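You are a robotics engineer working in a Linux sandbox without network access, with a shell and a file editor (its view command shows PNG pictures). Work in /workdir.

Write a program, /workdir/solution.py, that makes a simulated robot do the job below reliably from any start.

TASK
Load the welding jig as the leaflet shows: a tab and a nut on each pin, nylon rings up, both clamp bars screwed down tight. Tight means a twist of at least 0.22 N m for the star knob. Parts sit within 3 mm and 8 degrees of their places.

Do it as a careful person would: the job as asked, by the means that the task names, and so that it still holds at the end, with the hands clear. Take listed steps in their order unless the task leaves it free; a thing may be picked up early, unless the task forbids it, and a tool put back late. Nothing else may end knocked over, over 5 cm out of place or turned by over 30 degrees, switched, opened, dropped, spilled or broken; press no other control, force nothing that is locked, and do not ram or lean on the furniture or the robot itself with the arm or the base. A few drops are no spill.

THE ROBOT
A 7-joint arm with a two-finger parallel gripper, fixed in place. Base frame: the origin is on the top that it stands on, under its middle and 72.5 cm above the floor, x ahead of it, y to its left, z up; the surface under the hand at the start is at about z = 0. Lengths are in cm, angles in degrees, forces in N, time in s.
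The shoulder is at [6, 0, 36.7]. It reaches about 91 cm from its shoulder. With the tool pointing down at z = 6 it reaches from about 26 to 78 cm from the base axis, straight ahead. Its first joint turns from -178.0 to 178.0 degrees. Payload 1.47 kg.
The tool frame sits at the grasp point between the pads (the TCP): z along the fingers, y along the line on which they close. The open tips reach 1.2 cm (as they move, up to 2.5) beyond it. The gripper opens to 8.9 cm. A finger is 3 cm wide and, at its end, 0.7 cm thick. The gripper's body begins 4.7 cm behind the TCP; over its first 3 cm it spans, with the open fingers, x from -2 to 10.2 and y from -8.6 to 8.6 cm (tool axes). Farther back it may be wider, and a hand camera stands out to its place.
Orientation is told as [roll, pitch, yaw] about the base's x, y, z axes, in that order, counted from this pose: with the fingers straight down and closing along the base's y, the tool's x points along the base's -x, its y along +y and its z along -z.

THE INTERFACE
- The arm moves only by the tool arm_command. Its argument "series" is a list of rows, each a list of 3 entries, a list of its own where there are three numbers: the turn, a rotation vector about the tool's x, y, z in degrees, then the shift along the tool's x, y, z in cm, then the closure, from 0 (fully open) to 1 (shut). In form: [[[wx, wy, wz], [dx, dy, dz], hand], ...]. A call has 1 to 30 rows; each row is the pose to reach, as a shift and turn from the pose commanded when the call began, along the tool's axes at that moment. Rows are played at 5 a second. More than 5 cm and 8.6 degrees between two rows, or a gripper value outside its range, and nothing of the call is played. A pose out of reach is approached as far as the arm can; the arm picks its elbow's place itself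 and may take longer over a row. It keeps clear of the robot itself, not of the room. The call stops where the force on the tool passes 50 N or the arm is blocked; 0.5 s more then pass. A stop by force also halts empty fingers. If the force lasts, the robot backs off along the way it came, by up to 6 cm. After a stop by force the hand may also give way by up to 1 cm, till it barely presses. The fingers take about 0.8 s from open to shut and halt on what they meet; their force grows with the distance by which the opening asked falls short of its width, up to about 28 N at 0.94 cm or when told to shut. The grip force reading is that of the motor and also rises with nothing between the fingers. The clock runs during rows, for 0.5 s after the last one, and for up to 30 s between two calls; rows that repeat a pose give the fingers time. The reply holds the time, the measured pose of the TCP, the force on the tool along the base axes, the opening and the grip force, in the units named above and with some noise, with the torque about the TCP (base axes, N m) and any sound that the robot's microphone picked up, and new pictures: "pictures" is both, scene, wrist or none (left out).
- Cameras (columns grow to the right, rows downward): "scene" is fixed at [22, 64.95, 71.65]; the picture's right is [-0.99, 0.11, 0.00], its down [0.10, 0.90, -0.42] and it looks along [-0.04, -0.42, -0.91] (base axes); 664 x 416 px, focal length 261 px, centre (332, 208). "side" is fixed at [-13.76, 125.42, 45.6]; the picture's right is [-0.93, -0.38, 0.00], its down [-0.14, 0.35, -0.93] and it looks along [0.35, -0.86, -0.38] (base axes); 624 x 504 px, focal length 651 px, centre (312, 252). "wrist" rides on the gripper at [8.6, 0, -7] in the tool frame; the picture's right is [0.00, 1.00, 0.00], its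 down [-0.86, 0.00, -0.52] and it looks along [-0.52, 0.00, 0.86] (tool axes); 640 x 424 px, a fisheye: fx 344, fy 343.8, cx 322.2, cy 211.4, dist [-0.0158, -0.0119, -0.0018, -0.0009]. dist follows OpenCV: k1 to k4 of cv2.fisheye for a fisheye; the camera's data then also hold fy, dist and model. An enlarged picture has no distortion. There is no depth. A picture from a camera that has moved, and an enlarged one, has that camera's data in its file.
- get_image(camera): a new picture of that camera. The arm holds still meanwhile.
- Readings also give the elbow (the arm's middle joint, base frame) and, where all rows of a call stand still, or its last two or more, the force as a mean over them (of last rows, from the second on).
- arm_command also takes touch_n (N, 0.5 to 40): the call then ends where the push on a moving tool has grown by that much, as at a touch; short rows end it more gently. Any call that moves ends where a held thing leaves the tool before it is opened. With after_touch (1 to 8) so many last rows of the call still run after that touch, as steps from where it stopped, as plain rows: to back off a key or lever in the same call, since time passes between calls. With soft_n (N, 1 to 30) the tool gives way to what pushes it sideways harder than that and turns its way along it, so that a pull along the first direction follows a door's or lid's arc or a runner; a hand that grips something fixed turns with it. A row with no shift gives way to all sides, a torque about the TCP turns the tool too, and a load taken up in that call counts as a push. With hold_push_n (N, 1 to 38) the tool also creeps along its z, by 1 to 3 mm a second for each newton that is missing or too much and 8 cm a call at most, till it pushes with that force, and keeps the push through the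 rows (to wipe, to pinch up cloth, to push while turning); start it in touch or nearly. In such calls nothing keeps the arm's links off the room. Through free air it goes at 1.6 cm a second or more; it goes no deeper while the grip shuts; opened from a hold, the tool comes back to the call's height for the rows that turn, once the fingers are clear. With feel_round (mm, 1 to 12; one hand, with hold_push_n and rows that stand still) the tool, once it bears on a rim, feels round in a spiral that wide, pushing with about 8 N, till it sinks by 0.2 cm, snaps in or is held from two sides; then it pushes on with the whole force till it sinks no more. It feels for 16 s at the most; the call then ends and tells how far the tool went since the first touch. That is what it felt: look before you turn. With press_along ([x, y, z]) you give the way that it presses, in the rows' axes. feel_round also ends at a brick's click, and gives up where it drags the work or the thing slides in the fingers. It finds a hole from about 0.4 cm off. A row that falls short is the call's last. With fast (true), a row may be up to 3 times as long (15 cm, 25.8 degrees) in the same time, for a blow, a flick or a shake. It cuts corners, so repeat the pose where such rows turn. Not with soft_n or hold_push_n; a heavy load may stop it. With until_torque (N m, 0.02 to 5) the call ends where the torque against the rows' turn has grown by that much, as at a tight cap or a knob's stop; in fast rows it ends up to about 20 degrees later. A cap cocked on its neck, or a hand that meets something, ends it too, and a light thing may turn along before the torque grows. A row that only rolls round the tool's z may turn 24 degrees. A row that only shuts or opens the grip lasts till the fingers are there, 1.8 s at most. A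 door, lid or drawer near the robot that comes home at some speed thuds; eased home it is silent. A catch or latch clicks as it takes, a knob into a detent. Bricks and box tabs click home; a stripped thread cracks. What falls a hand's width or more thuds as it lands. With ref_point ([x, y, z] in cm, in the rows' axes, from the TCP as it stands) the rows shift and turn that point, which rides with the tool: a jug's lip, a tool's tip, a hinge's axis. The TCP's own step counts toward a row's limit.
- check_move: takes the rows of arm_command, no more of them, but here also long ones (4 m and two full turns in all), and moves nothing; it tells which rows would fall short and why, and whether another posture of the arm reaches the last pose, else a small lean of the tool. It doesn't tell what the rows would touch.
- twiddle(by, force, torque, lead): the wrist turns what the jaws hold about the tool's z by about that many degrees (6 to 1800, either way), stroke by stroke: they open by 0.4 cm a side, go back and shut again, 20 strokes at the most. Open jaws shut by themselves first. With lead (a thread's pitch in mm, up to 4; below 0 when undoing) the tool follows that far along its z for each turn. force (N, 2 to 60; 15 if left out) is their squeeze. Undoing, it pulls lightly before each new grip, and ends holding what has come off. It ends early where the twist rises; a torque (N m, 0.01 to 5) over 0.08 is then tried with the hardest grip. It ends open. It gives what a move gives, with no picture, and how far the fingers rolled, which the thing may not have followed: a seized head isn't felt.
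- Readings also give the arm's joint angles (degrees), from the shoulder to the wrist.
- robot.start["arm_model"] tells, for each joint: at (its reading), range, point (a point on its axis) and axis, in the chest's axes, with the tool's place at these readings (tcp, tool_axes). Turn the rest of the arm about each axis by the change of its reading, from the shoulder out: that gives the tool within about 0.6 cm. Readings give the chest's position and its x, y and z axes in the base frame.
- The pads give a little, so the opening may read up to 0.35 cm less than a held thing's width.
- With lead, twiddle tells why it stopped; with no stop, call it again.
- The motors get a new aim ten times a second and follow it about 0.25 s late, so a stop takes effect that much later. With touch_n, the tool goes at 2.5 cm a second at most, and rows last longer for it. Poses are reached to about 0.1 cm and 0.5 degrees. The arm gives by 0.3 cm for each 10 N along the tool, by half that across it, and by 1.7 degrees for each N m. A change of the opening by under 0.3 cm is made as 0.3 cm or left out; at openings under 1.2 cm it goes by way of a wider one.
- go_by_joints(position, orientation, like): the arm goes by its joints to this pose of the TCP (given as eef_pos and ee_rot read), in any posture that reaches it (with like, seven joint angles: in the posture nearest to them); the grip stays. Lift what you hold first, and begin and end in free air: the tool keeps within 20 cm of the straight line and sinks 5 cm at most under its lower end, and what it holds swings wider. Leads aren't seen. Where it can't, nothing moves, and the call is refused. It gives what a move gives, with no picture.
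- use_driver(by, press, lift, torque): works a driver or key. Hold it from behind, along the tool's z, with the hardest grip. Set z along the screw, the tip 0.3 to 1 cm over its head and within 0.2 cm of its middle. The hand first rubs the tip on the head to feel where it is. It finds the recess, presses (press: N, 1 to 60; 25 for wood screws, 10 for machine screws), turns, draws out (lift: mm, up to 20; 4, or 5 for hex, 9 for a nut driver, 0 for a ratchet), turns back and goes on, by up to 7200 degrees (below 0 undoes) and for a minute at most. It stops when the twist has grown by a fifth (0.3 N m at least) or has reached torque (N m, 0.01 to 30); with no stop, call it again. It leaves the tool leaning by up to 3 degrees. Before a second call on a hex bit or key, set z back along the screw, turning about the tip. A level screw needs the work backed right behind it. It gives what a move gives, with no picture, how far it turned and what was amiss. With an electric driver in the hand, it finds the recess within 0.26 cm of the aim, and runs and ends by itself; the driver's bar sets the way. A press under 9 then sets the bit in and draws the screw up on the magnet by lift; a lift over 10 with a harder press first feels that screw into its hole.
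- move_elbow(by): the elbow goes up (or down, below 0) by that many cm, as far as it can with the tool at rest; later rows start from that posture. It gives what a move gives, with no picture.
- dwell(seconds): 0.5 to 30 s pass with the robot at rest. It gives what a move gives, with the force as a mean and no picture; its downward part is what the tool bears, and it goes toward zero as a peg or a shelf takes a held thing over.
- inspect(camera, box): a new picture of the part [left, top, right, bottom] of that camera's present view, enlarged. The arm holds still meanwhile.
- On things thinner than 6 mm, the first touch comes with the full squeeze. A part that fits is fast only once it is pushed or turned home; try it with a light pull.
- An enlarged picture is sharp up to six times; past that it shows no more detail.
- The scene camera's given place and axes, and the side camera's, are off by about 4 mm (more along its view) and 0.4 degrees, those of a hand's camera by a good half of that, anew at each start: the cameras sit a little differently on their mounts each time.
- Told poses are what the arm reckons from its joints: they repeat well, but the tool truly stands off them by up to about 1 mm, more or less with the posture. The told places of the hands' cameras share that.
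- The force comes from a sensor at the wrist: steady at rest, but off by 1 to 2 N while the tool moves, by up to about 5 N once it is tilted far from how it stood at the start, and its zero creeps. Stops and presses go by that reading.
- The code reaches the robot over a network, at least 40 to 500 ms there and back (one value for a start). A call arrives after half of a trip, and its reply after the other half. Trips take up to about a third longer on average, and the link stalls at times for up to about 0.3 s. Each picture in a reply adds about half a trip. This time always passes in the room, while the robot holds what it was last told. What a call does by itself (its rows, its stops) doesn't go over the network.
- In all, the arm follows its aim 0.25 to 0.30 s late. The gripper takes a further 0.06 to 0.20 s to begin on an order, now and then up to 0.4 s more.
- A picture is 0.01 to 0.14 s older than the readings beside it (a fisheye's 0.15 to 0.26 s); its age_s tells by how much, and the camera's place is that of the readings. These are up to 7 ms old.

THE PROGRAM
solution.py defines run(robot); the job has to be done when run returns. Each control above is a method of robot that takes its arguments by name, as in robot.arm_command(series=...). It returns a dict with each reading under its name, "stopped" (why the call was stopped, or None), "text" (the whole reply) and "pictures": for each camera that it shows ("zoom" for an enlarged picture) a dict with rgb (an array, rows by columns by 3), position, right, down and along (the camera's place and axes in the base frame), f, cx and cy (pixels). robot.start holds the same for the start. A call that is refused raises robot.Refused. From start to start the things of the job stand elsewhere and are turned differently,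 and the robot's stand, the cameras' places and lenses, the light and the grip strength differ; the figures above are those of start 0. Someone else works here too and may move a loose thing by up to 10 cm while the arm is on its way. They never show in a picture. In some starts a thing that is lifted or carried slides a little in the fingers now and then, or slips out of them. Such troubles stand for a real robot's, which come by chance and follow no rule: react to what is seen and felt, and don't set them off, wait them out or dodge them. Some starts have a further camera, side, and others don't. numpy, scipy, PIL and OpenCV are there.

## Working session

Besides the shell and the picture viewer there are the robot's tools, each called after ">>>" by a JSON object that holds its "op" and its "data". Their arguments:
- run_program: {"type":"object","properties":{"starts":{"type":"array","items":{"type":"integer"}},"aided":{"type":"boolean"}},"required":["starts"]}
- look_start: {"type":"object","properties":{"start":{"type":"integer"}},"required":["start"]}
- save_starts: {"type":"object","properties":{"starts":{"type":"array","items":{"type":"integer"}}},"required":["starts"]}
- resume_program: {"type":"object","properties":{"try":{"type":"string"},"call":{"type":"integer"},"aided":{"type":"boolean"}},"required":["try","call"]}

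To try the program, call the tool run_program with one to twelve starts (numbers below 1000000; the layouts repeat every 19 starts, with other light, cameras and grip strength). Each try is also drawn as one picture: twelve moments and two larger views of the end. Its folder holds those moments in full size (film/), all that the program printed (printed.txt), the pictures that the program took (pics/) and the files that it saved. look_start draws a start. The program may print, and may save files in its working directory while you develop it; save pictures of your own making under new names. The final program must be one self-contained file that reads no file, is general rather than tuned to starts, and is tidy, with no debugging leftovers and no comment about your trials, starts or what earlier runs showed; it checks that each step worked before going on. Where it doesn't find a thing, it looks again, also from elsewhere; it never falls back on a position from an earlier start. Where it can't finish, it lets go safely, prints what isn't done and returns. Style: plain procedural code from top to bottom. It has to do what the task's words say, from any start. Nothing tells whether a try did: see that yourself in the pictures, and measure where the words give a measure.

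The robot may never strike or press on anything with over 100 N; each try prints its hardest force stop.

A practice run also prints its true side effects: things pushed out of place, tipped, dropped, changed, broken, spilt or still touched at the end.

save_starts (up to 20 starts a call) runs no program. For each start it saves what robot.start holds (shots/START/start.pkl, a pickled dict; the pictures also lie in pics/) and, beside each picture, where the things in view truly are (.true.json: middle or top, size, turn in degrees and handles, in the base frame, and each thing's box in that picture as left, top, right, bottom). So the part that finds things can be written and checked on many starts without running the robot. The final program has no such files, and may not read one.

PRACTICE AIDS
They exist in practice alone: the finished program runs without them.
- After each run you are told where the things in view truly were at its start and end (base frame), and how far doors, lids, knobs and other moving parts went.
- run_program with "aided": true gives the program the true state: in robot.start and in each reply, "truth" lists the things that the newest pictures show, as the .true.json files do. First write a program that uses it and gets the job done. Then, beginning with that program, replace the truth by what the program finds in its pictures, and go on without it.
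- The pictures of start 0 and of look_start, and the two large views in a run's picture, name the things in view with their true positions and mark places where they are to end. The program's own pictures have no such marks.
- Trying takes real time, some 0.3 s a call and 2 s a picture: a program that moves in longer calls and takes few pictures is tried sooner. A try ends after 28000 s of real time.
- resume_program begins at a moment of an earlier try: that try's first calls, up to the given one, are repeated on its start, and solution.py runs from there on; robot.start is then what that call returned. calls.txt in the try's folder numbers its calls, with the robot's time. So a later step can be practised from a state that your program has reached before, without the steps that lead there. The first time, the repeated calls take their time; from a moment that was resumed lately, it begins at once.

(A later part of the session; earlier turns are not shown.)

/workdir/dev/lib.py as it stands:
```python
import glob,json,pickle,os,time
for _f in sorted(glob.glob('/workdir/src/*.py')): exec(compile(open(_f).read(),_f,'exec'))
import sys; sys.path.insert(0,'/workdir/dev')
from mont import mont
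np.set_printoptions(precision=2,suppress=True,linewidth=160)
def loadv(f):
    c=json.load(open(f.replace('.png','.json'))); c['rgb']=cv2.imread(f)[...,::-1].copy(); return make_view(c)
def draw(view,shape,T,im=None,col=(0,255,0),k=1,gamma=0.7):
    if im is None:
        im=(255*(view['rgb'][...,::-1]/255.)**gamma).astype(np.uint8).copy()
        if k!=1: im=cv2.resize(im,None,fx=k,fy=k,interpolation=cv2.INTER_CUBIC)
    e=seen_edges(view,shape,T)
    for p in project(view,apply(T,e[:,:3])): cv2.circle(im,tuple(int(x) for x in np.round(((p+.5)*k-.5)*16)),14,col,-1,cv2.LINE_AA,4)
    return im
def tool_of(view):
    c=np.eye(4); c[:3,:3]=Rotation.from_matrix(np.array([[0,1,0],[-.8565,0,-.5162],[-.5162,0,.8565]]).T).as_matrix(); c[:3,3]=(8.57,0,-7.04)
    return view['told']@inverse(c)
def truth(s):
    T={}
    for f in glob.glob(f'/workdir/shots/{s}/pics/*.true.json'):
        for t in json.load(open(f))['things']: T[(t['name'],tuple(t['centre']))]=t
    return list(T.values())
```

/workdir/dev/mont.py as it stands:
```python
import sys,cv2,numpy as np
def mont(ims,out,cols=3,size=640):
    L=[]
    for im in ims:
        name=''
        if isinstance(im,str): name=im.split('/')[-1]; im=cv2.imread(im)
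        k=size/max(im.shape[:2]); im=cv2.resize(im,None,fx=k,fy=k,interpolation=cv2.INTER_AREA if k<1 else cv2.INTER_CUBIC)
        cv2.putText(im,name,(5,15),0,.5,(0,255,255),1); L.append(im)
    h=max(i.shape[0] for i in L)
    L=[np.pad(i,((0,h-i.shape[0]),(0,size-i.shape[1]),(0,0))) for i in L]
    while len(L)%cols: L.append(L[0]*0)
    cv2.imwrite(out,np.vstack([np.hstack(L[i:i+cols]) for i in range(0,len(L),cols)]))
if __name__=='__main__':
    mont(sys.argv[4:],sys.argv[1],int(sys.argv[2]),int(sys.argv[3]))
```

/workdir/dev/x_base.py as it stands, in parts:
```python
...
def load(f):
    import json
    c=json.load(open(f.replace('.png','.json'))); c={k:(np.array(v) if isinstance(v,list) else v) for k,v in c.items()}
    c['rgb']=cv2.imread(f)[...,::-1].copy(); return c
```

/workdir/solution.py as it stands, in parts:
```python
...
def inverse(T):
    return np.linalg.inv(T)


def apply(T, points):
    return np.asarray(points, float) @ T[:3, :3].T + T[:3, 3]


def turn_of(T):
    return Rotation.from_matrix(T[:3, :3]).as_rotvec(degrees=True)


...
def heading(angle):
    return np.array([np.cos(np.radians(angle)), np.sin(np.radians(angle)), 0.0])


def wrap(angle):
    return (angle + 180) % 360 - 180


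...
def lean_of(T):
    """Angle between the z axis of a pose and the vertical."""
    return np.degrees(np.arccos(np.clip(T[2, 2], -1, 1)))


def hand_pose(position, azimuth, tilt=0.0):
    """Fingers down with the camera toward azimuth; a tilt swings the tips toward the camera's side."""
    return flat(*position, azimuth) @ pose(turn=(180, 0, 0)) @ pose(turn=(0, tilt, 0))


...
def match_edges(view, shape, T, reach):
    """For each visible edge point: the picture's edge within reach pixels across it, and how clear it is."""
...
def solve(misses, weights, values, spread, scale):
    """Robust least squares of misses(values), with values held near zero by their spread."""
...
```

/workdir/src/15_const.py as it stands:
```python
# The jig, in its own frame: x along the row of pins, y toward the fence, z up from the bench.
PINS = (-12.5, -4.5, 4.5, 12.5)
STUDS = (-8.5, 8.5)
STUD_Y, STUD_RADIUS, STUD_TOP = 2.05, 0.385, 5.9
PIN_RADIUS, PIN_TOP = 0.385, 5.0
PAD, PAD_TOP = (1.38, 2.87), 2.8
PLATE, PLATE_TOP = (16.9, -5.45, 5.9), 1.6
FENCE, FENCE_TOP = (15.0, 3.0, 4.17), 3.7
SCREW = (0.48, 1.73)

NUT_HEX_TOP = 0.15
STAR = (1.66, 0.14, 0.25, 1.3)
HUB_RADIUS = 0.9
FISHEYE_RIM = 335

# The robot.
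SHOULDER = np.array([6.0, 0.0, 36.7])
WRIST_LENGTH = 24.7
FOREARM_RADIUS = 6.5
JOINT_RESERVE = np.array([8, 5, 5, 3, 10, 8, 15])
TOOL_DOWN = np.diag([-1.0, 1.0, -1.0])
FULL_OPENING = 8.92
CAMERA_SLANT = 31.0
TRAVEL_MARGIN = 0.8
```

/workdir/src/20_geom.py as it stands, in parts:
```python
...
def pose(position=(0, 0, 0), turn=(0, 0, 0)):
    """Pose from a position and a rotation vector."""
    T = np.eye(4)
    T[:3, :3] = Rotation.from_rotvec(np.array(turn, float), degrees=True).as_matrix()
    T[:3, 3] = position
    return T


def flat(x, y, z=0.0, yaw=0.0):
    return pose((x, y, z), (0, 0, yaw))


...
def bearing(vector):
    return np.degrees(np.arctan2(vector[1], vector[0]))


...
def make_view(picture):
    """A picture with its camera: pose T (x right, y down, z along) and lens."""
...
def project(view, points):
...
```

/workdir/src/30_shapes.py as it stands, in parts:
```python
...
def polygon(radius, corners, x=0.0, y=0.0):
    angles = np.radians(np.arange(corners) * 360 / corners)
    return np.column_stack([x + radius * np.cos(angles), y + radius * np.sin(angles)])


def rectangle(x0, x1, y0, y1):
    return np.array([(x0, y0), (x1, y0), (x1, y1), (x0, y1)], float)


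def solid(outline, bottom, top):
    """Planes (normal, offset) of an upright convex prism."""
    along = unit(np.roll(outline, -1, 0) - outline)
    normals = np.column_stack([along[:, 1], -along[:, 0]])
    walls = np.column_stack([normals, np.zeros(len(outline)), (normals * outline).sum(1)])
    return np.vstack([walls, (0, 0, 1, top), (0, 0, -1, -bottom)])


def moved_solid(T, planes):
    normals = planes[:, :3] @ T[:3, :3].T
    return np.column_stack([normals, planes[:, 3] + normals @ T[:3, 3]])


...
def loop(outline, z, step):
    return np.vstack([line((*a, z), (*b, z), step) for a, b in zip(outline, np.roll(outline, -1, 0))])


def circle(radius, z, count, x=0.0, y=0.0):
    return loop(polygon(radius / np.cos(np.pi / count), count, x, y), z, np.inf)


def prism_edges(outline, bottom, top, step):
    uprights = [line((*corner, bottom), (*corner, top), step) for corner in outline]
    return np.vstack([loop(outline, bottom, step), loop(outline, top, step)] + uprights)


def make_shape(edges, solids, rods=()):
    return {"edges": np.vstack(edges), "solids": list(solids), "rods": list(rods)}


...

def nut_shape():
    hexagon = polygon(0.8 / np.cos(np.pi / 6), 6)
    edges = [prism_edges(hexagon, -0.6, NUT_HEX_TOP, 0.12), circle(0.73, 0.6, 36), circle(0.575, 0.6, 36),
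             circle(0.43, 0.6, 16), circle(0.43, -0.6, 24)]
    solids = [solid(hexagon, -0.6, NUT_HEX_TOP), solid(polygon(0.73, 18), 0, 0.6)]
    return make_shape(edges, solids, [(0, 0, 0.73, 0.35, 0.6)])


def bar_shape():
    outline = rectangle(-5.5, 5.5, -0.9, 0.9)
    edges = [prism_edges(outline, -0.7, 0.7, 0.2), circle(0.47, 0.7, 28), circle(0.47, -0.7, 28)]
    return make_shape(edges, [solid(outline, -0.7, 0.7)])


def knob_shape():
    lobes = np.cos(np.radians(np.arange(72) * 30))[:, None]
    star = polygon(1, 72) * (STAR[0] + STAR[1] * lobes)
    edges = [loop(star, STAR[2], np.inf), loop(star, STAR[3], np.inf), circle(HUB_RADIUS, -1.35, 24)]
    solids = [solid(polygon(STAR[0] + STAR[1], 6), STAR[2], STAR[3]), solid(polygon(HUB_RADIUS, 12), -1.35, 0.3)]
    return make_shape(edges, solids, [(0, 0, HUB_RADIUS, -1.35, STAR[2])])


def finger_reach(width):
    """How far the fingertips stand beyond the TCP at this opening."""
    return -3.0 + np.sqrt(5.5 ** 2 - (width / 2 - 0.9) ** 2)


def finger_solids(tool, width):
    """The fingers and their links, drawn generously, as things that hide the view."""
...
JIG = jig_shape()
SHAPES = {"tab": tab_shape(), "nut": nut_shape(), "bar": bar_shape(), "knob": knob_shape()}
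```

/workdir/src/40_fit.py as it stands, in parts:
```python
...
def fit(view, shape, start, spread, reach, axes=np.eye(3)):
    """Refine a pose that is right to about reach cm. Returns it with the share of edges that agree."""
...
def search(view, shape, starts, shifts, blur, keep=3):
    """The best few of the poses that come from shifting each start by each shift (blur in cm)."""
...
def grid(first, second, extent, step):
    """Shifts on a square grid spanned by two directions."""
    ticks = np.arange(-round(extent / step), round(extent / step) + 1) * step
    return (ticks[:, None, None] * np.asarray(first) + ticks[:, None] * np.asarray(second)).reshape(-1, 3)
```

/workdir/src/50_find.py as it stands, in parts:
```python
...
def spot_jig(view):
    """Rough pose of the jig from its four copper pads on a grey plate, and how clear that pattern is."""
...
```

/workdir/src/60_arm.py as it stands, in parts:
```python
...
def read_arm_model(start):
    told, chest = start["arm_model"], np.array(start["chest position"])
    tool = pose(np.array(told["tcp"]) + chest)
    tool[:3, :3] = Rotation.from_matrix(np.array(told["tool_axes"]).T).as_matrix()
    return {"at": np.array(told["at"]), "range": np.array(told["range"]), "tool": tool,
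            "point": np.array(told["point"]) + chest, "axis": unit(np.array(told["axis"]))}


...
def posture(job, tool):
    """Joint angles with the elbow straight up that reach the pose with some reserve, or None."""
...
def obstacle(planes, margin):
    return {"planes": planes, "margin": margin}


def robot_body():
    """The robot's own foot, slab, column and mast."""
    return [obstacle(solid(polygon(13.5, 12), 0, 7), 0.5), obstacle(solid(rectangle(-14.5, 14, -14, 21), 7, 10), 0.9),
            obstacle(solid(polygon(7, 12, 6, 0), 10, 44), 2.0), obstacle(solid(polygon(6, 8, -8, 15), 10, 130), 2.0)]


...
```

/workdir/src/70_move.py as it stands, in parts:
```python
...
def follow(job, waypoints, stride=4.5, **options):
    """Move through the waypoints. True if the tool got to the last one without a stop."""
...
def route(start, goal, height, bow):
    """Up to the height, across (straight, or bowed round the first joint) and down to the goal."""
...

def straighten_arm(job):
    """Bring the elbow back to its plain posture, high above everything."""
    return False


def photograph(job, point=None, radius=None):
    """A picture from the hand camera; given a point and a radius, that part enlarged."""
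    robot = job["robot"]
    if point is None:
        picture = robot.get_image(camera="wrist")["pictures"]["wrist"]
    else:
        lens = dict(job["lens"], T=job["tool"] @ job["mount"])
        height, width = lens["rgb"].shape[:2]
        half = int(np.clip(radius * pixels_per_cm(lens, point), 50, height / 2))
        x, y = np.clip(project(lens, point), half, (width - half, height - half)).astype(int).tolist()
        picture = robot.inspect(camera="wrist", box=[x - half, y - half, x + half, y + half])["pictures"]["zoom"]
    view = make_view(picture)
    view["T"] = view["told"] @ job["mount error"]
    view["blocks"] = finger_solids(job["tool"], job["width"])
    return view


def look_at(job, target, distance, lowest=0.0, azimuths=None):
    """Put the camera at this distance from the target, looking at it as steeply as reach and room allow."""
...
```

View /workdir/tmp/m.png

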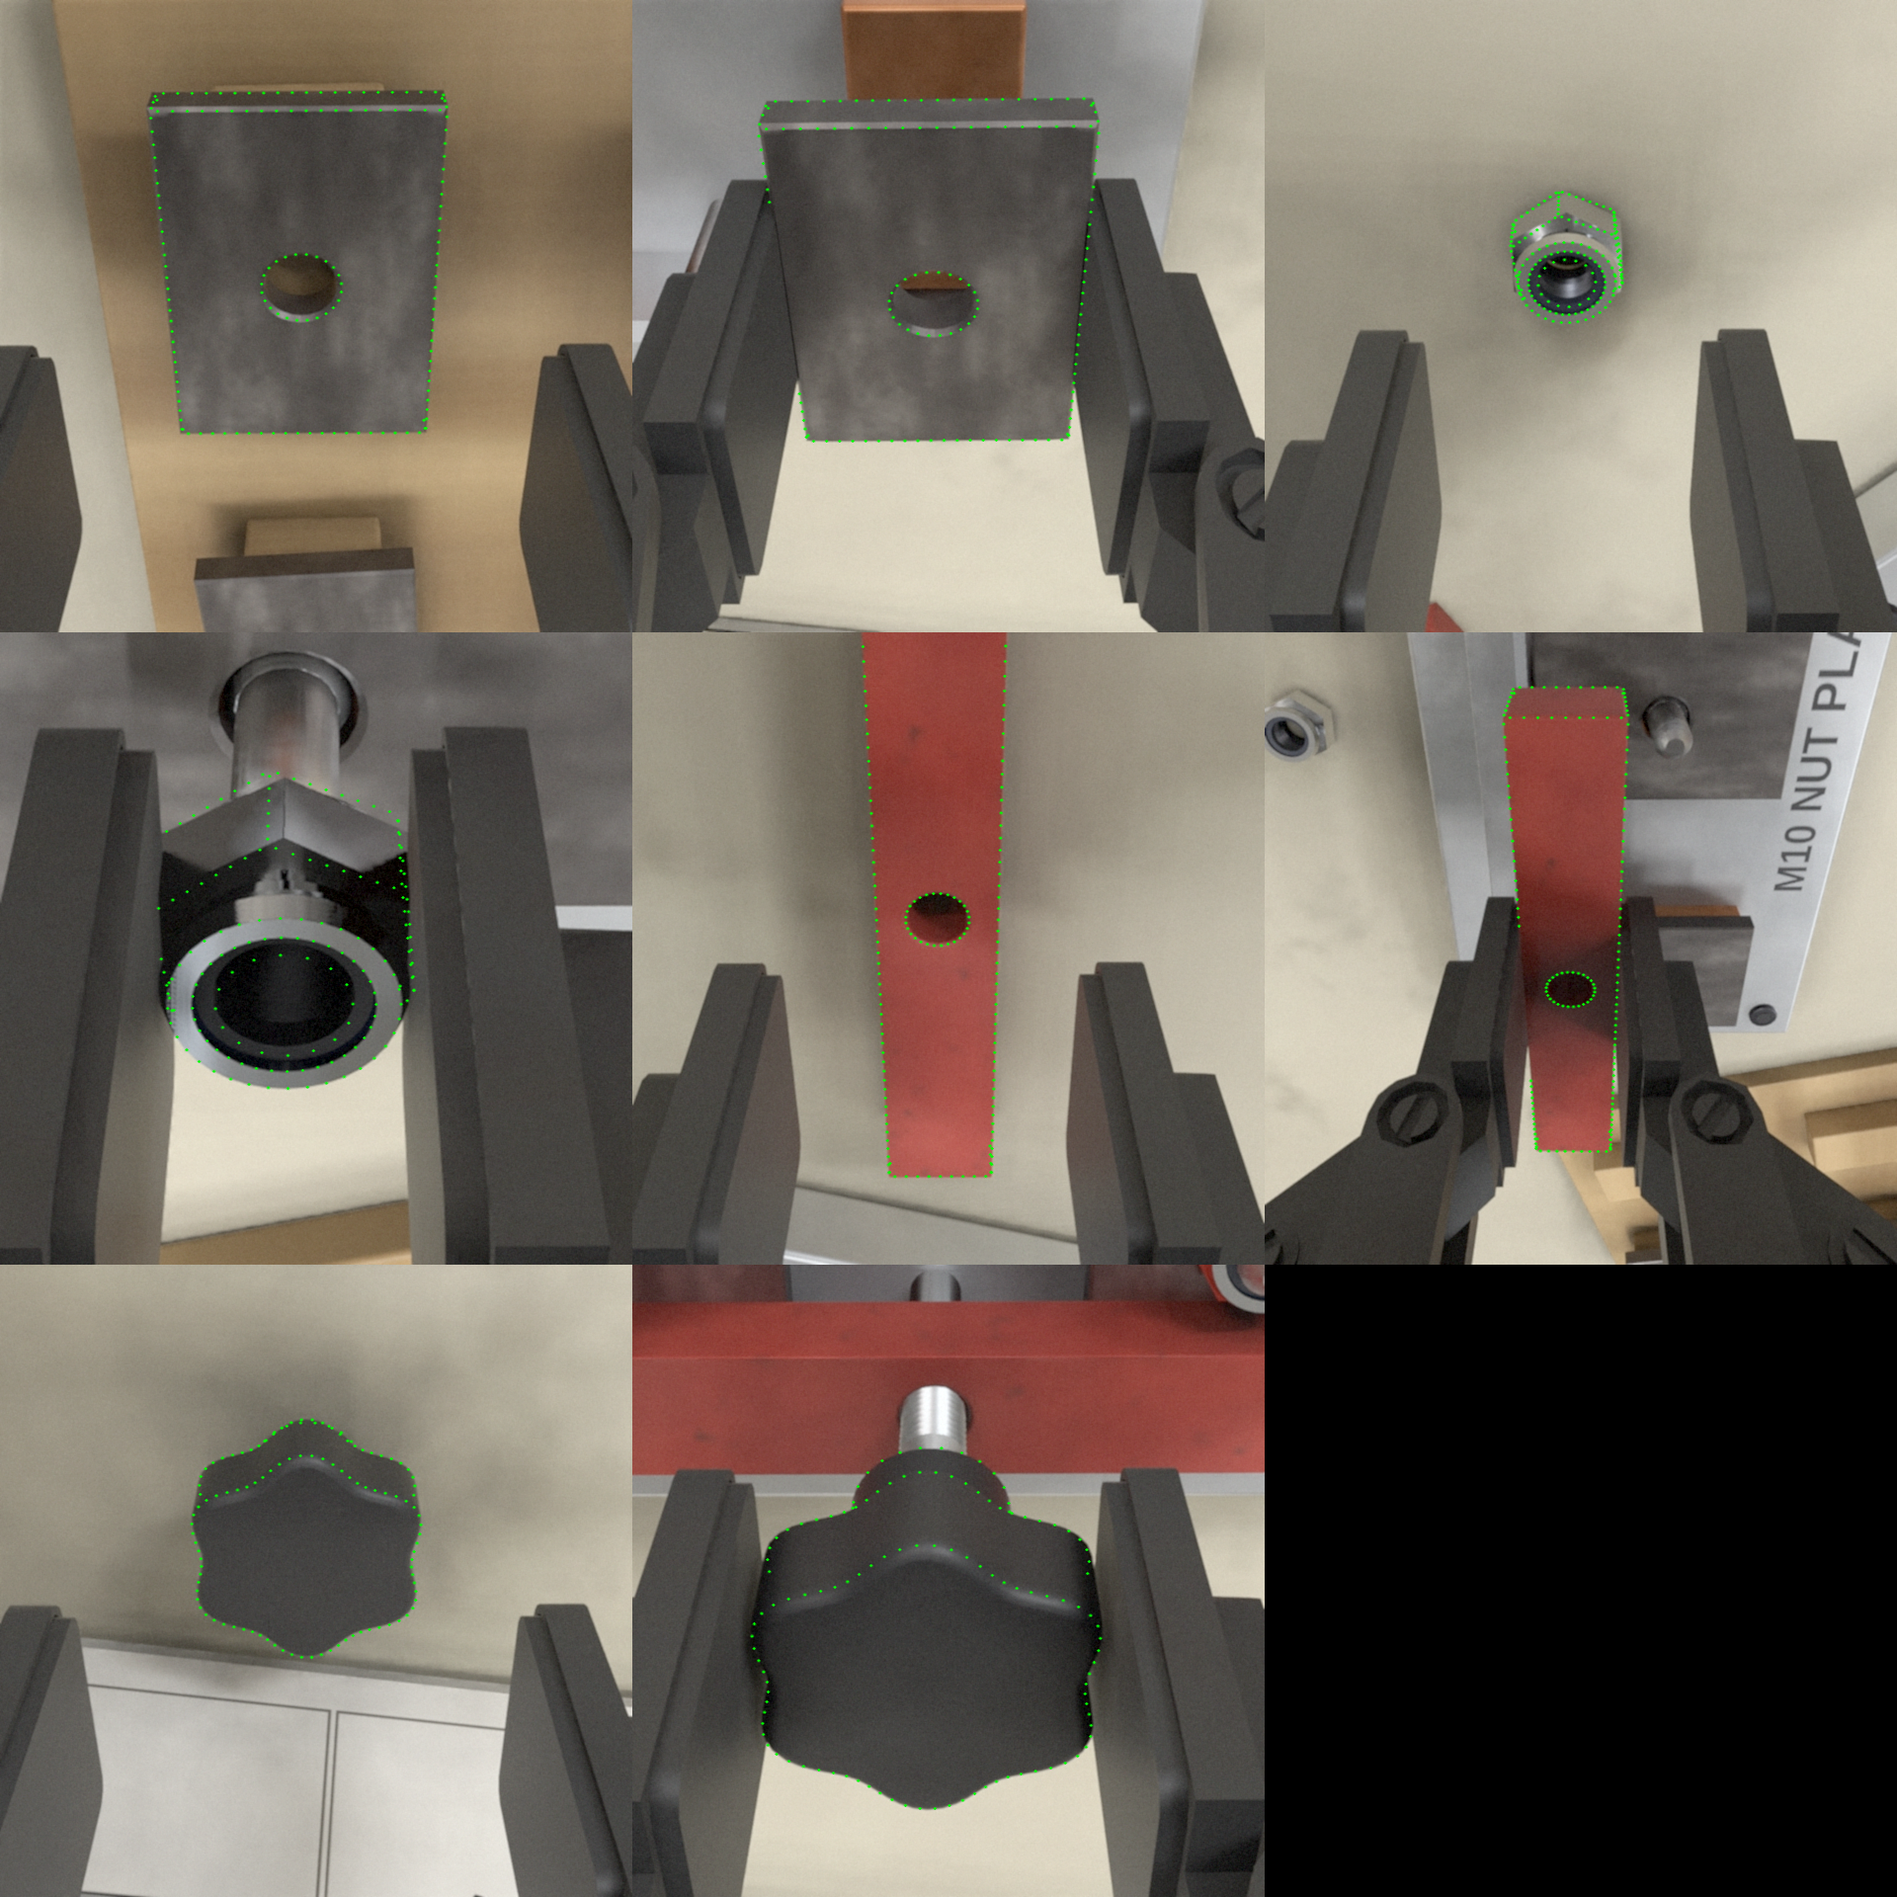

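```bash
cd /workdir && cat > tmp/t3.py <<'E'
exec(open('dev/lib.py').read())
ERR=pose((0.22,0.01,0.2),(0.04,-0.13,0.24))
def lv(n):
    p,T,w=pickle.load(open('runs/'+n+'.pkl','rb')); v=make_view(p); v['T']=v['told']@ERR; v['blocks']=finger_solids(T,w); return v,T,w
def nut(p):
    hb,ht,r1,r2,r3,z3,rc=p
    hexagon = polygon(rc, 6)
    edges = [prism_edges(hexagon, hb, ht, 0.12), circle(r1, 0.6, 36), circle(r2, 0.6, 36), circle(r3, z3, 16)]
    solids = [solid(hexagon, hb, ht), solid(polygon(r1, 18), 0, z3)]
    return make_shape(edges, solids, [(0, 0, r1, 0.35, 0.6)])
def knob(p):
    a,b,z0,z1,hr,ra,hz=p
    lobes = np.cos(np.radians(np.arange(72) * 30))[:, None]
    star = polygon(1, 72) * (a + b * lobes)
    edges = [loop(star, z0, np.inf), loop(star*ra, z1, np.inf), circle(hr, hz, 24)]
    solids = [solid(polygon(a+b, 6), z0, z1), solid(polygon(hr, 12), -1.35, 0.3)]
    return make_shape(edges, solids, [(0, 0, hr, -1.35, z0)])
def cases(kind):
    L=[]
    if kind=='nut':
        v,T,w=lv('007_start0/nut1_pre'); L.append((v,flat(11.35,29.65,.6,-108),[.3,.3,0,0,0,10],np.eye(3)))
        v,T,w=lv('007_start0/nut1_held'); L.append((v,T@pose((-.04,-.03,2.04),(180,0,0)),[.3,.1,.03,1,1,1],T[:3,:3]))
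        v=loadv('runs/005_start0/pics/050_zoom.png'); v['T']=v['told']@ERR; L.append((v,flat(11.35,29.65,.6,-108),[.3,.3,0,0,0,10],np.eye(3)))
        v,T,w=lv('007_start0/nut1_after'); L.append((v,flat(24.55,56.5,4.0,90),[.3,.3,0,0,0,10],np.eye(3)))
    else:
        v,T,w=lv('008_start0/knob1_pre'); L.append((v,flat(37.9,37.6,1.35,177),[.3,.3,0,0,0,10],np.eye(3)))
        v,T,w=lv('008_start0/knob1_held'); L.append((v,T@pose((-.2,-.05,2.3),(180,0,0)),[.3,.1,.03,1,1,3],T[:3,:3]))
        v=loadv('runs/005_start0/pics/056_zoom.png'); v['T']=v['told']@ERR
        for t in truth(0):
            if 'knob' in t['name']: print(t['centre'],project(v,t['centre']))
        best=max([(fit(v,SHAPES['knob'],T,[.3,.3,0,0,0,10],.3)) for c in [(31.4,18.2),(34.5,30.6),(37.9,37.6)] for T in search(v,SHAPES['knob'],[flat(*c,1.35,y) for y in range(0,60,10)],grid((1,0,0),(0,1,0),1,.1),.08)],key=lambda e:e[1]); print(best)
        L.append((v,best[0],[.3,.3,0,0,0,10],np.eye(3)))
    return L
ims=[]
for kind,mk,p in [('nut',nut,[-.6,.1,.73,.575,.43,.55,.924]),('knob',knob,[1.66,.14,.25,1.3,.9,.98,-1.35])]:
    L=cases(kind); p=np.array(p)
    def ev(p): 
        sh=mk(p); R=[fit(v,sh,T,sp,0.15,ax) for v,T,sp,ax in L]; return np.mean([q for _,q in R]),R
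    best,R=ev(p)
    for st in (.06,.03,.015,.015):
        for i in range(len(p)):
            for d in (st,-st):
                for rep in range(4):
                    q=p.copy(); q[i]+=d; e,R2=ev(q)
                    if e>best+1e-3: best,p,R=e,q,R2
                    else: break
        L=[(v,r[0],sp,ax) for (v,T,sp,ax),r in zip(L,R)]; best,R=ev(p)
    print(kind,np.round(p,3).tolist(),best,[(r[0][:3,3],round(bearing(r[0][:3,0]),1),round(r[1],2)) for r in R])
    ims+=[draw(v,mk(p),r[0]) for (v,*_),r in zip(L,R)]
mont(ims,'tmp/m.png',3,640)
E
time python3 tmp/t3.py
```

```text
nut [-0.51, 0.085, 0.745, 0.575, 0.445, 0.52, 0.954] 0.8188927024212322 [(array([11.36, 29.65,  0.6 ]), np.float64(-106.2), 0.78), (array([24.55, 56.57,  5.92]), np.float64(-89.2), 0.87), (array([11.31, 29.67,  0.6 ]), np.float64(-107.9), 0.84), (array([24.57, 56.54,  4.  ]), np.float64(91.5), 0.79)]
[31.4, 18.2, 1.4] [299.29 313.37]
[34.5, 30.6, 1.4] [  869.17 -1665.07]
(array([[ 0.76, -0.65,  0.  , 31.48],
       [ 0.65,  0.76,  0.  , 18.21],
       [ 0.  ,  0.  ,  1.  ,  1.35],
       [ 0.  ,  0.  ,  0.  ,  1.  ]]), 0.6926966503523112)
knob [1.66, 0.14, 0.28, 1.315, 0.885, 0.98, -1.335] 0.7465949971653623 [(array([37.95, 37.53,  1.35]), np.float64(176.6), 0.82), (array([26.79, 52.44,  7.9 ]), np.float64(179.7), 0.7), (array([31.48, 18.2 ,  1.35]), np.float64(40.2), 0.72)]
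real	0m5.354s
user	0m5.420s
sys	0m0.120s
```

View /workdir/tmp/m.png

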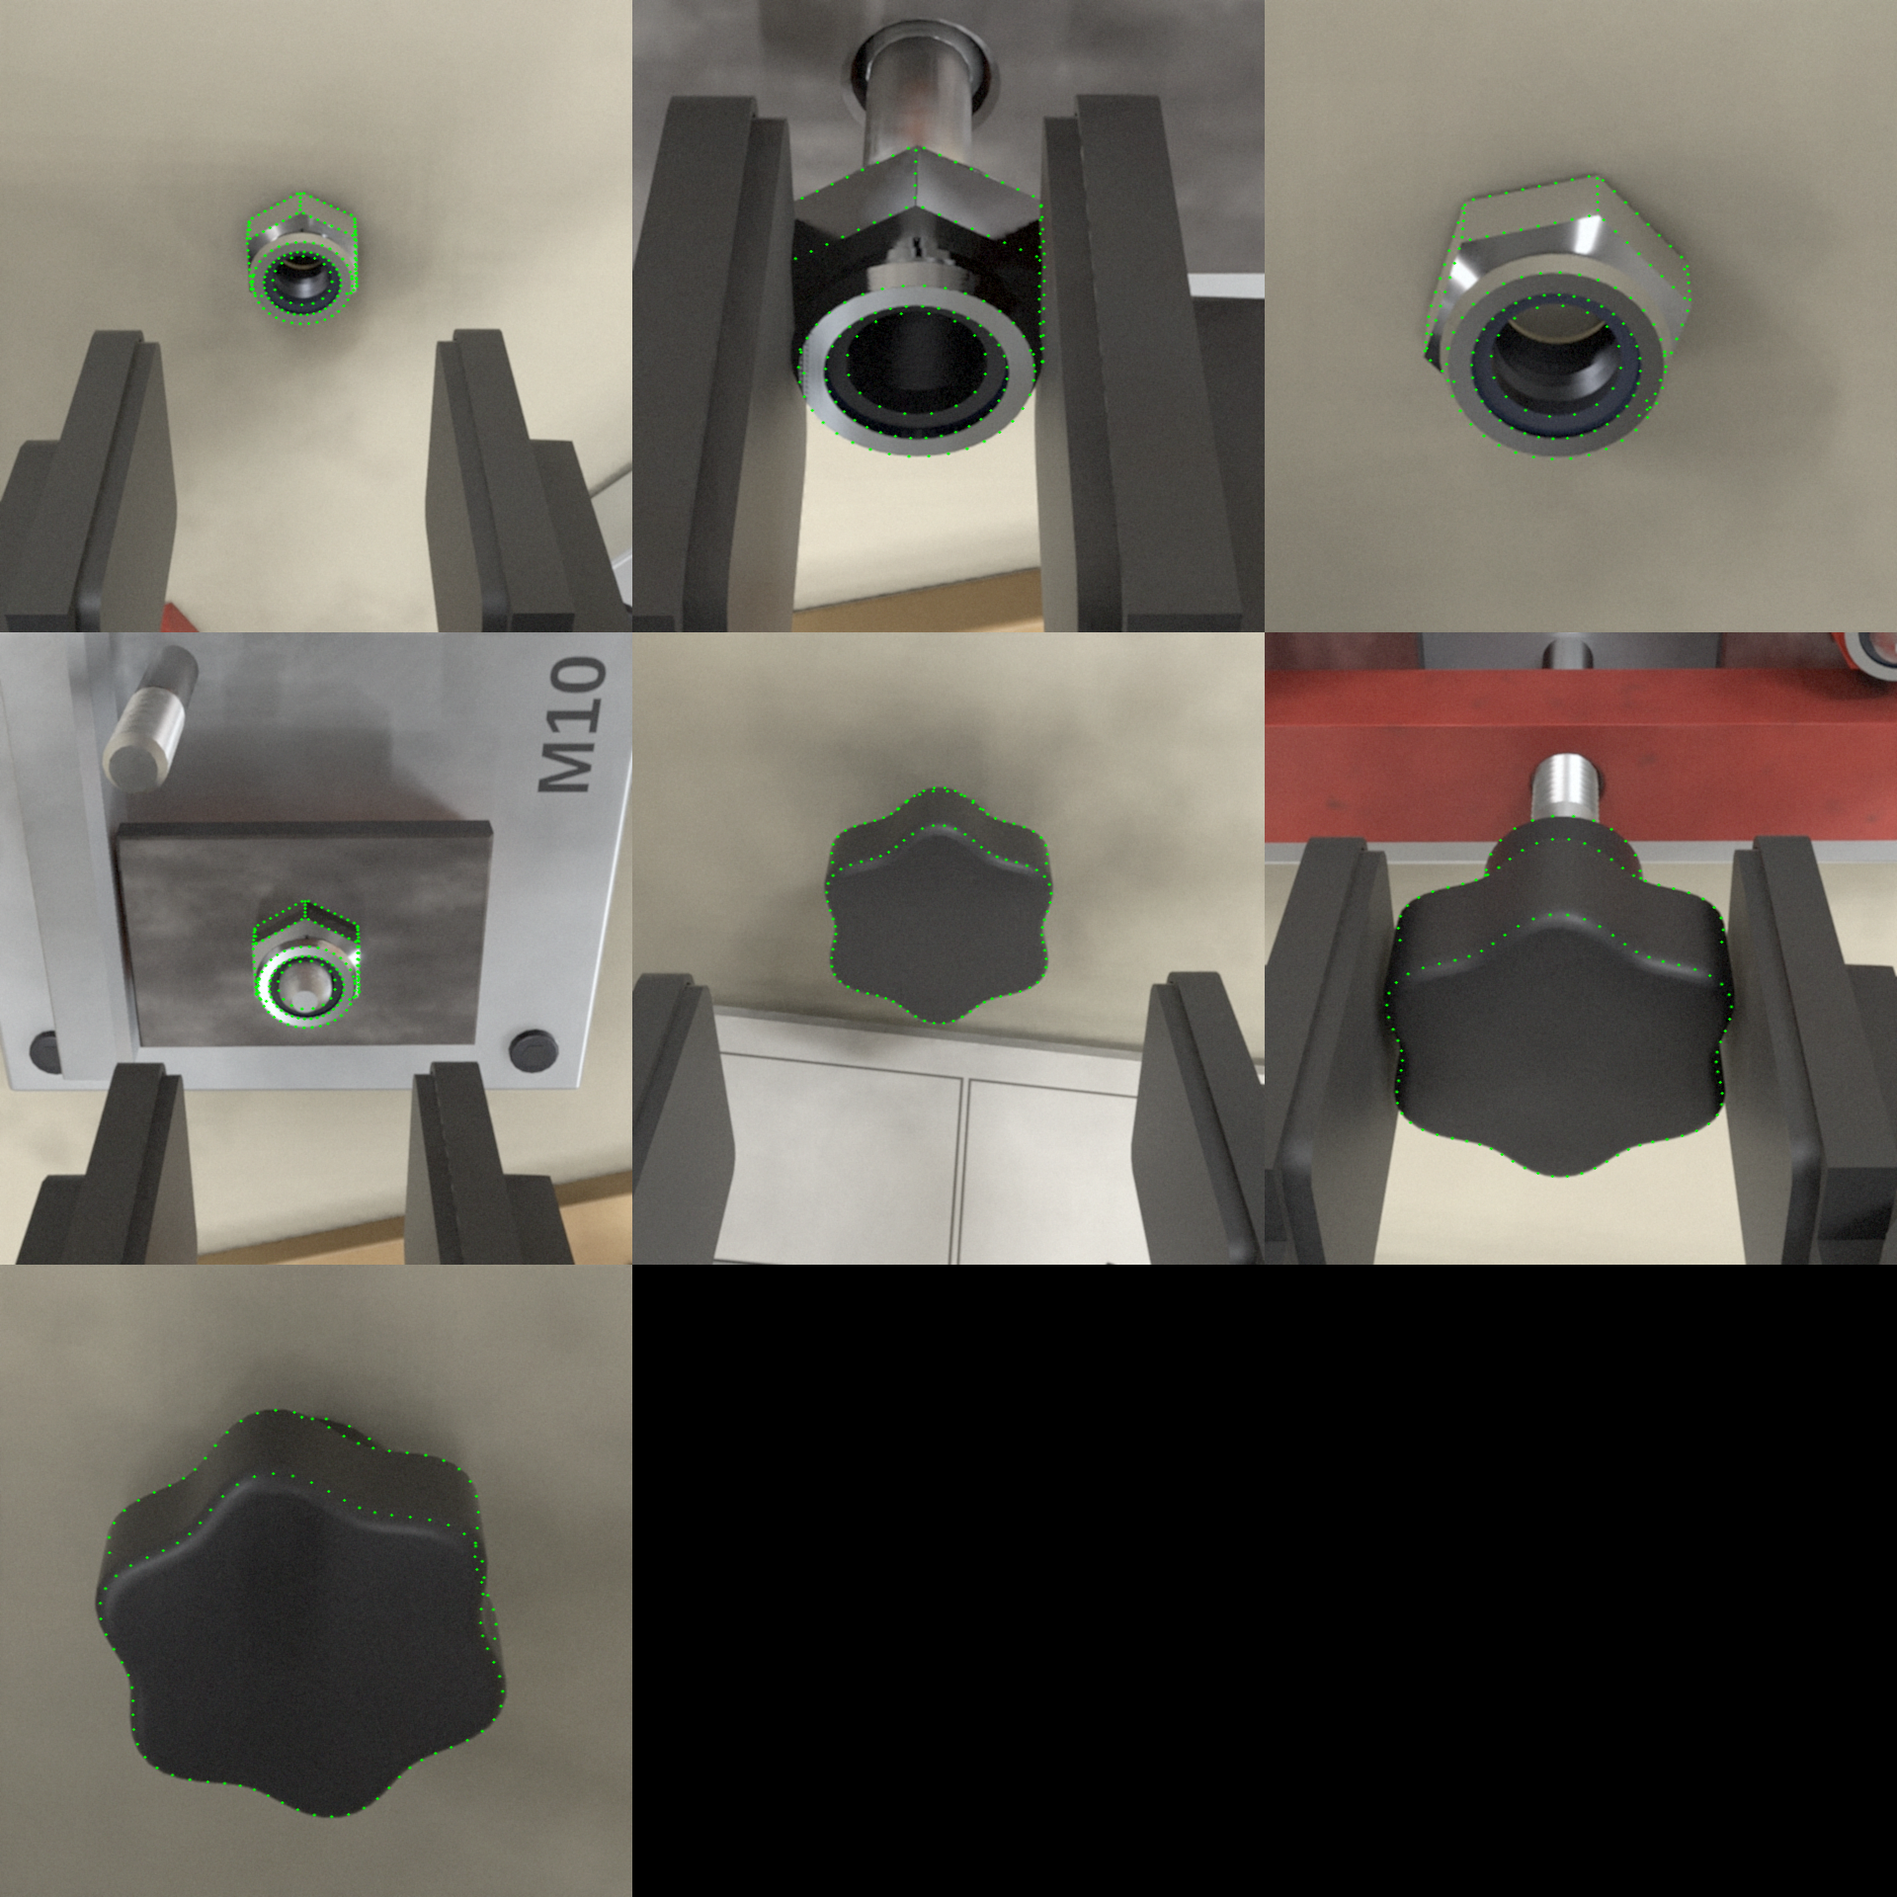

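```bash
cd /workdir && python3 - <<'E'
import re
p='src/15_const.py'; s=open(p).read()
s=s.replace('''NUT_HEX_TOP = 0.15
STAR = (1.66, 0.14, 0.25, 1.3)
HUB_RADIUS = 0.9
FISHEYE_RIM = 335
''','''FISHEYE_RIM = 335
SAFE_HEIGHT = 33.0
''')
open(p,'w').write(s)
p='src/30_shapes.py'; s=open(p).read()
a=s.index('def nut_shape'); b=s.index('def bar_shape')
s=s[:a]+'''def nut_shape():
    """Corners along x, the nylon ring on top."""
    hexagon = polygon(0.95, 6)
    edges = [prism_edges(hexagon, -0.51, 0.085, 0.12), circle(0.745, 0.6, 36), circle(0.575, 0.6, 36),
             circle(0.445, 0.52, 16), circle(0.45, -0.6, 24)]
    solids = [solid(hexagon, -0.51, 0.085), solid(polygon(0.745, 18), 0, 0.52)]
    return make_shape(edges, solids, [(0, 0, 0.745, 0.35, 0.6)])


'''+s[b:]
a=s.index('def knob_shape'); b=s.index('def finger_reach')
s=s[:a]+'''def knob_shape():
    """A star with six lobes on a round hub."""
    star = polygon(1, 72) * (1.66 + 0.14 * np.cos(np.radians(np.arange(72) * 30))[:, None])
    edges = [loop(star, 0.28, np.inf), loop(0.98 * star, 1.315, np.inf), circle(0.885, -1.335, 24)]
    solids = [solid(polygon(1.8, 6), 0.28, 1.315), solid(polygon(0.885, 12), -1.35, 0.3)]
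    return make_shape(edges, solids, [(0, 0, 0.885, -1.35, 0.28)])


'''+s[b:]
open(p,'w').write(s)
p='src/70_move.py'; s=open(p).read()
a=s.index('def straighten_arm'); b=s.index('def photograph')
s=s[:a]+'''def straighten_arm(job):
    """Go high above everything, and there bring the elbow back upright. True if that worked."""
    outward = np.clip(bearing(job["tool"][:3, 3] - SHOULDER), -100, 100)
    goal = hand_pose((*(SHOULDER + 42 * heading(outward))[:2], SAFE_HEIGHT + 3), outward)
    follow(job, sum(route(job["commanded"], goal, goal[2, 3], 1), []))
    if job["tool"][2, 3] < SAFE_HEIGHT:
        return False
    angles = Rotation.from_matrix(goal[:3, :3] @ TOOL_DOWN).as_euler("xyz", degrees=True)
    try:
        reply = job["robot"].go_by_joints(position=goal[:3, 3].tolist(), orientation=angles.tolist(),
                                          like=posture(job, goal).tolist())
    except job["robot"].Refused:
        return False
    return not take_reading(job, reply, goal)["stopped"]


'''+s[b:]
open(p,'w').write(s)
E
cat > src/75_jig.py <<'E'
# ---------------------------------------------------------------- the jig and the hand camera

def fit_rough_jig(view, rough):
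    """The jig's pose near a rough one, whichever way round it stands, and the quality of the fit."""
    starts = [rough @ flat(0, 0, 0, flip + yaw) for flip in (0, 180) for yaw in np.arange(-15, 16, 1.5)]
    likely = search(view, JIG, starts, grid((1, 0, 0), (0, 1, 0), 3.5, 0.25), 0.2, keep=6)
    return max((fit(view, JIG, T, [1, 1, 0.4, 0, 0, 3], 0.6) for T in likely), key=lambda entry: entry[1])


def find_jig(job):
    """Spot the jig in the scene camera, else by a sweep of the hand camera, and confirm it from above."""
    for angle in (None, 0, 40, 80, 120, -40, -80, -120):
        if angle is None:
            view = make_view(job["robot"].start["pictures"]["scene"])
        elif look_at(job, 48 * heading(angle), 42, SAFE_HEIGHT):
            view = photograph(job)
        else:
            continue
        score, rough = spot_jig(view)
        if score > 0.1 and look_at(job, rough[:3, 3], 40, SAFE_HEIGHT):
            jig, quality = fit_rough_jig(photograph(job, rough[:3, 3], 22), rough)
            if quality > 0.45:
                job["jig"] = flat(*jig[:2, 3], 0, bearing(jig[:3, 0]))
                return True
    return False


def calibrate(job):
    """Look at the jig closely from several sides; settle its pose and how the camera sits on the hand."""
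    jig, matches = job["jig"], []
    outward = bearing(jig[:3, 3] - SHOULDER)
    sides = sorted(wrap(bearing(jig[:3, 0]) + side - outward) for side in (0, 90, 180, 270))
    for twist, x in zip(sides, (-7, 7, -7, 7)):
        target = apply(jig, (x, 0, PAD_TOP))
        if not look_at(job, target, 19, azimuths=[outward + np.clip(twist, -150, 150)]):
            continue
        view = photograph(job, target, 9)
        likely = search(view, JIG, [jig], grid((1, 0, 0), (0, 1, 0), 1.5, 0.08), 0.08)[0]
        seen, quality = fit(view, JIG, likely, [0.5, 0.5, 0.5, 0.5, 0.5, 1], 0.3)
        if quality > 0.45:
            matches.append((view, *match_edges(view, JIG, seen, 3)))
    if len(matches) < 2:
        return False

    def misses(v):
        T, error = jig @ flat(v[0], v[1], 0, v[2]), pose(v[3:6], v[6:])
        return np.concatenate([
            ((project(dict(view, T=view["told"] @ error), apply(T, edges[:, :3])) - found) * normals).sum(1)
            for view, edges, found, normals, _ in matches])

    values, weights = np.zeros(9), 0.03 * np.concatenate([match[4] for match in matches])
    for scale in (60, 20, 8, 5):
        values = solve(misses, weights, values, [1, 1, 2] + [0.25] * 6, scale)
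    job["jig"], job["mount error"] = jig @ flat(values[0], values[1], 0, values[2]), pose(values[3:6], values[6:])
    return np.median(np.abs(misses(values))) < 4


E
cat > dev/hook.py <<'E'


# ---- development hooks
import pickle as _pk, time as _tm
np.set_printoptions(precision=2, suppress=True, linewidth=200)
_D = {'n': 0, 'depth': 0}
def log(*a):
    with open('log.txt', 'a') as f: print('  ' * _D['depth'] + ' '.join(str(x) for x in a), file=f)
def _p(T):
    return '[%.2f %.2f %.2f | az %.1f lean %.1f]' % (*T[:3, 3], bearing(T[:3, 0]), min(lean_of(T), 180 - lean_of(T)) if T[2,2]<-0.3 else lean_of(T))
def _s(x):
    if isinstance(x, np.ndarray) and x.shape == (4, 4): return _p(x)
    if isinstance(x, dict):
        if 'robot' in x: return ''
        if 'rgb' in x: return 'view%s' % x.get('id', '')
        if 'kind' in x and 'T' in x: return '<%s %s>' % (x['kind'], _p(x['T']))
        if 'edges' in x: return 'shape'
        return '{' + ', '.join('%s: %s' % (k, _s(v)) for k, v in x.items()) + '}'
    if isinstance(x, (list, tuple)): return '(' + ', '.join(_s(y) for y in x[:5]) + (' ..%d' % len(x) if len(x) > 5 else '') + ')'
    if isinstance(x, (float, np.floating)): return '%.2f' % x
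    if isinstance(x, np.ndarray) and x.size > 12: return 'array%s' % (x.shape,)
    return str(x)
def _trace(name, enter=False):
    f = globals().get(name)
    if f is None: return
    def g(*a, **k):
        args = ' '.join(_s(x) for x in a if _s(x)) + ''.join(' %s=%s' % (n, _s(v)) for n, v in k.items())
        t = _tm.process_time()
        if enter:
            log('>', name, args); _D['depth'] += 1
        try: r = f(*a, **k)
        finally:
            if enter: _D['depth'] -= 1
        t = _tm.process_time() - t
        log('<' if enter else '-', name, '' if enter else args, '=>', _s(r), '(%.1fs)' % t if t > 1 else '')
        return r
    globals()[name] = g
_take = take_reading
def take_reading(job, reply, planned=None):
    r = _take(job, reply, planned); _D['job'] = job
    log('.', 't%.0f' % reply['clock'], _p(job['tool']), 'w%.2f' % reply['width'], 'F', reply['ft_force'], 'M', reply['torque'], 'J', [int(j) for j in reply['joint angles']], reply.get('stopped') or '',
        *[l for l in reply.get('text','').split('\n') if l.startswith(('sound', 'heard', 'micro'))])
    return r
_photo = photograph
def photograph(job, *a, **k):
    v = _photo(job, *a, **k); _D['n'] += 1; v['id'] = _D['n']
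    _pk.dump({k: x for k, x in v.items() if k != 'rgb'} | {'png': cv2.imencode('.jpg', v['rgb'][..., ::-1], [cv2.IMWRITE_JPEG_QUALITY, 97])[1], 'tool': job['tool'], 'width': job['width'], 'jig': job['jig']}, open('v%03d.pkl' % v['id'], 'wb'))
    log('* view%d' % v['id'], 'f%.0f' % v['f'][0])
    return v
E
cat > tmp/x_survey.py <<'E'
for n in ('find_jig','calibrate','look_at','straighten_arm'): _trace(n,True)
for n in ('fit_rough_jig','spot_jig','fit','in_reach'): _trace(n)
def run(robot):
    job = {"robot": robot, "model": read_arm_model(robot.start), "opening": FULL_OPENING, "fixed": robot_body(), "jig": None, "parts": [], "held": None, "grip": None, "mount error": np.eye(4)}
    take_reading(job, robot.start)
    job["lens"] = make_view(robot.start["pictures"]["wrist"])
    job["mount"] = inverse(job["tool"]) @ job["lens"]["T"]
    if not find_jig(job): print('no jig'); return
    for x,y in [(0,-2),(0,16),(-30,10),(-30,-8),(30,-10),(30,12)]:
        if look_at(job, apply(job['jig'],(x,y,0)), 40, SAFE_HEIGHT): photograph(job)
    job['fixed']=job['fixed']+[obstacle(moved_solid(job['jig'],solid(rectangle(-40,40,13,50),0,28)),0.5)]
    ok=calibrate(job)
    e=job['mount error']; print(ok,_p(job['jig']),e[:3,3],turn_of(e))
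    _pk.dump((job['jig'],e),open('cal.pkl','wb'))
E
cat src/*.py dev/hook.py tmp/x_survey.py > solution.py; python3 -c "import solution"
cat >> dev/lib.py <<'E'
def loadp(f):
    v=pickle.load(open(f,'rb')); v['rgb']=cv2.imdecode(v.pop('png'),1)[...,::-1].copy(); return v
E
```

```text
(no output)
```

>>> {"op": "run_program", "data": {"starts": [0,5], "aided": true}}

```text
start 0: the program ran to its end; ended at 51 s after 36 calls; force stops 0; side effects: none; picture: runs/009_start0/film.png
truly, at the start (base frame, cm): strap tab middle [12.2, 75.1, 2.3], turned 17.0 degrees; nylon insert nut middle [22.5, -3.3, 0.6], turned -80.0 degrees; strap tab middle [21.1, 77.5, 2.3], turned 12.0 degrees; nylon insert nut middle [31.1, 9.6, 0.6], turned 166.0 degrees; strap tab middle [14.3, 67.4, 2.3], turned 14.0 degrees; nylon insert nut middle [34.2, 49.8, 0.6], turned 24.0 degrees; strap tab middle [23.2, 69.8, 2.3], turned 18.0 degrees; nylon insert nut middle [11.3, 29.7, 0.6], turned -108.0 degrees; clamp bar middle [11.3, 47.1, 0.7], turned -163.0 degrees; clamp bar middle [19.8, 18.7, 0.7], turned 160.0 degrees; star knob middle [31.4, 18.2, 1.4], turned 40.0 degrees; star knob middle [34.5, 30.6, 1.4], turned -124.0 degrees
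truly, at the end (base frame, cm): strap tab middle [12.2, 75.1, 2.3], turned 17.0 degrees; nylon insert nut middle [22.5, -3.3, 0.6], turned -80.0 degrees; strap tab middle [21.1, 77.5, 2.3], turned 12.0 degrees; nylon insert nut middle [31.1, 9.6, 0.6], turned 166.0 degrees; strap tab middle [14.3, 67.4, 2.3], turned 14.0 degrees; nylon insert nut middle [34.2, 49.8, 0.6], turned 24.0 degrees; strap tab middle [23.2, 69.8, 2.3], turned 18.0 degrees; nylon insert nut middle [11.3, 29.7, 0.6], turned -108.0 degrees; clamp bar middle [11.3, 47.1, 0.7], turned -163.0 degrees; clamp bar middle [19.8, 18.7, 0.7], turned 160.0 degrees; star knob middle [31.4, 18.2, 1.4], turned 40.0 degrees; star knob middle [34.5, 30.6, 1.4], turned -124.0 degrees; leaflet middle [52.3, 40.9, 13.3], turned -101.0 degrees; parts board middle [17.7, 72.5, 1.0], turned -75.0 degrees
True [24.57 43.98 0.00 | az -89.9 lean 0.0] [ 0.19 -0.04  0.29] [ 0.02 -0.01  0.21]

start 5: the program ran to its end; ended at 58 s after 39 calls; force stops 0; side effects: none; picture: runs/009_start5/film.png
truly, at the start (base frame, cm): strap tab middle [20.5, -4.8, 2.3], turned 24.0 degrees; nylon insert nut middle [13.0, -25.8, 0.6], turned -93.0 degrees; strap tab middle [29.0, -1.3, 2.3], turned 19.0 degrees; nylon insert nut middle [14.0, -68.0, 0.6], turned 144.0 degrees; strap tab middle [23.5, -12.2, 2.3], turned 21.0 degrees; nylon insert nut middle [36.0, -40.0, 0.6], turned 0.0 degrees; strap tab middle [32.0, -8.7, 2.3], turned 25.0 degrees; nylon insert nut middle [32.7, -59.1, 0.6], turned 48.0 degrees; clamp bar middle [9.8, -40.5, 0.7], turned 14.0 degrees; clamp bar middle [35.5, -74.2, 0.7], turned 0.0 degrees; star knob middle [33.1, -52.8, 1.4], turned 18.0 degrees; star knob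 middle [27.1, -63.6, 1.4], turned -15.0 degrees; leaflet middle [53.3, -33.3, 13.3], turned -77.0 degrees
truly, at the end (base frame, cm): strap tab middle [20.5, -4.8, 2.3], turned 24.0 degrees; nylon insert nut middle [13.0, -25.8, 0.6], turned -93.0 degrees; strap tab middle [29.0, -1.3, 2.3], turned 19.0 degrees; nylon insert nut middle [14.0, -68.0, 0.6], turned 144.0 degrees; strap tab middle [23.5, -12.2, 2.3], turned 21.0 degrees; nylon insert nut middle [36.0, -40.0, 0.6], turned 0.0 degrees; strap tab middle [32.0, -8.7, 2.3], turned 25.0 degrees; nylon insert nut middle [32.7, -59.1, 0.6], turned 48.0 degrees; clamp bar middle [9.8, -40.5, 0.7], turned 14.0 degrees; clamp bar middle [35.5, -74.2, 0.7], turned 0.0 degrees; star knob middle [33.1, -52.8, 1.4], turned 18.0 degrees; star knob middle [27.1, -63.6, 1.4], turned -15.0 degrees; leaflet middle [53.3, -33.3, 13.3], turned -77.0 degrees; parts board middle [26.3, -6.8, 1.0], turned -68.0 degrees
True [24.51 -35.93 0.00 | az -90.0 lean 0.0] [ 0.06 -0.01 -0.33] [0.03 0.02 0.02]
```

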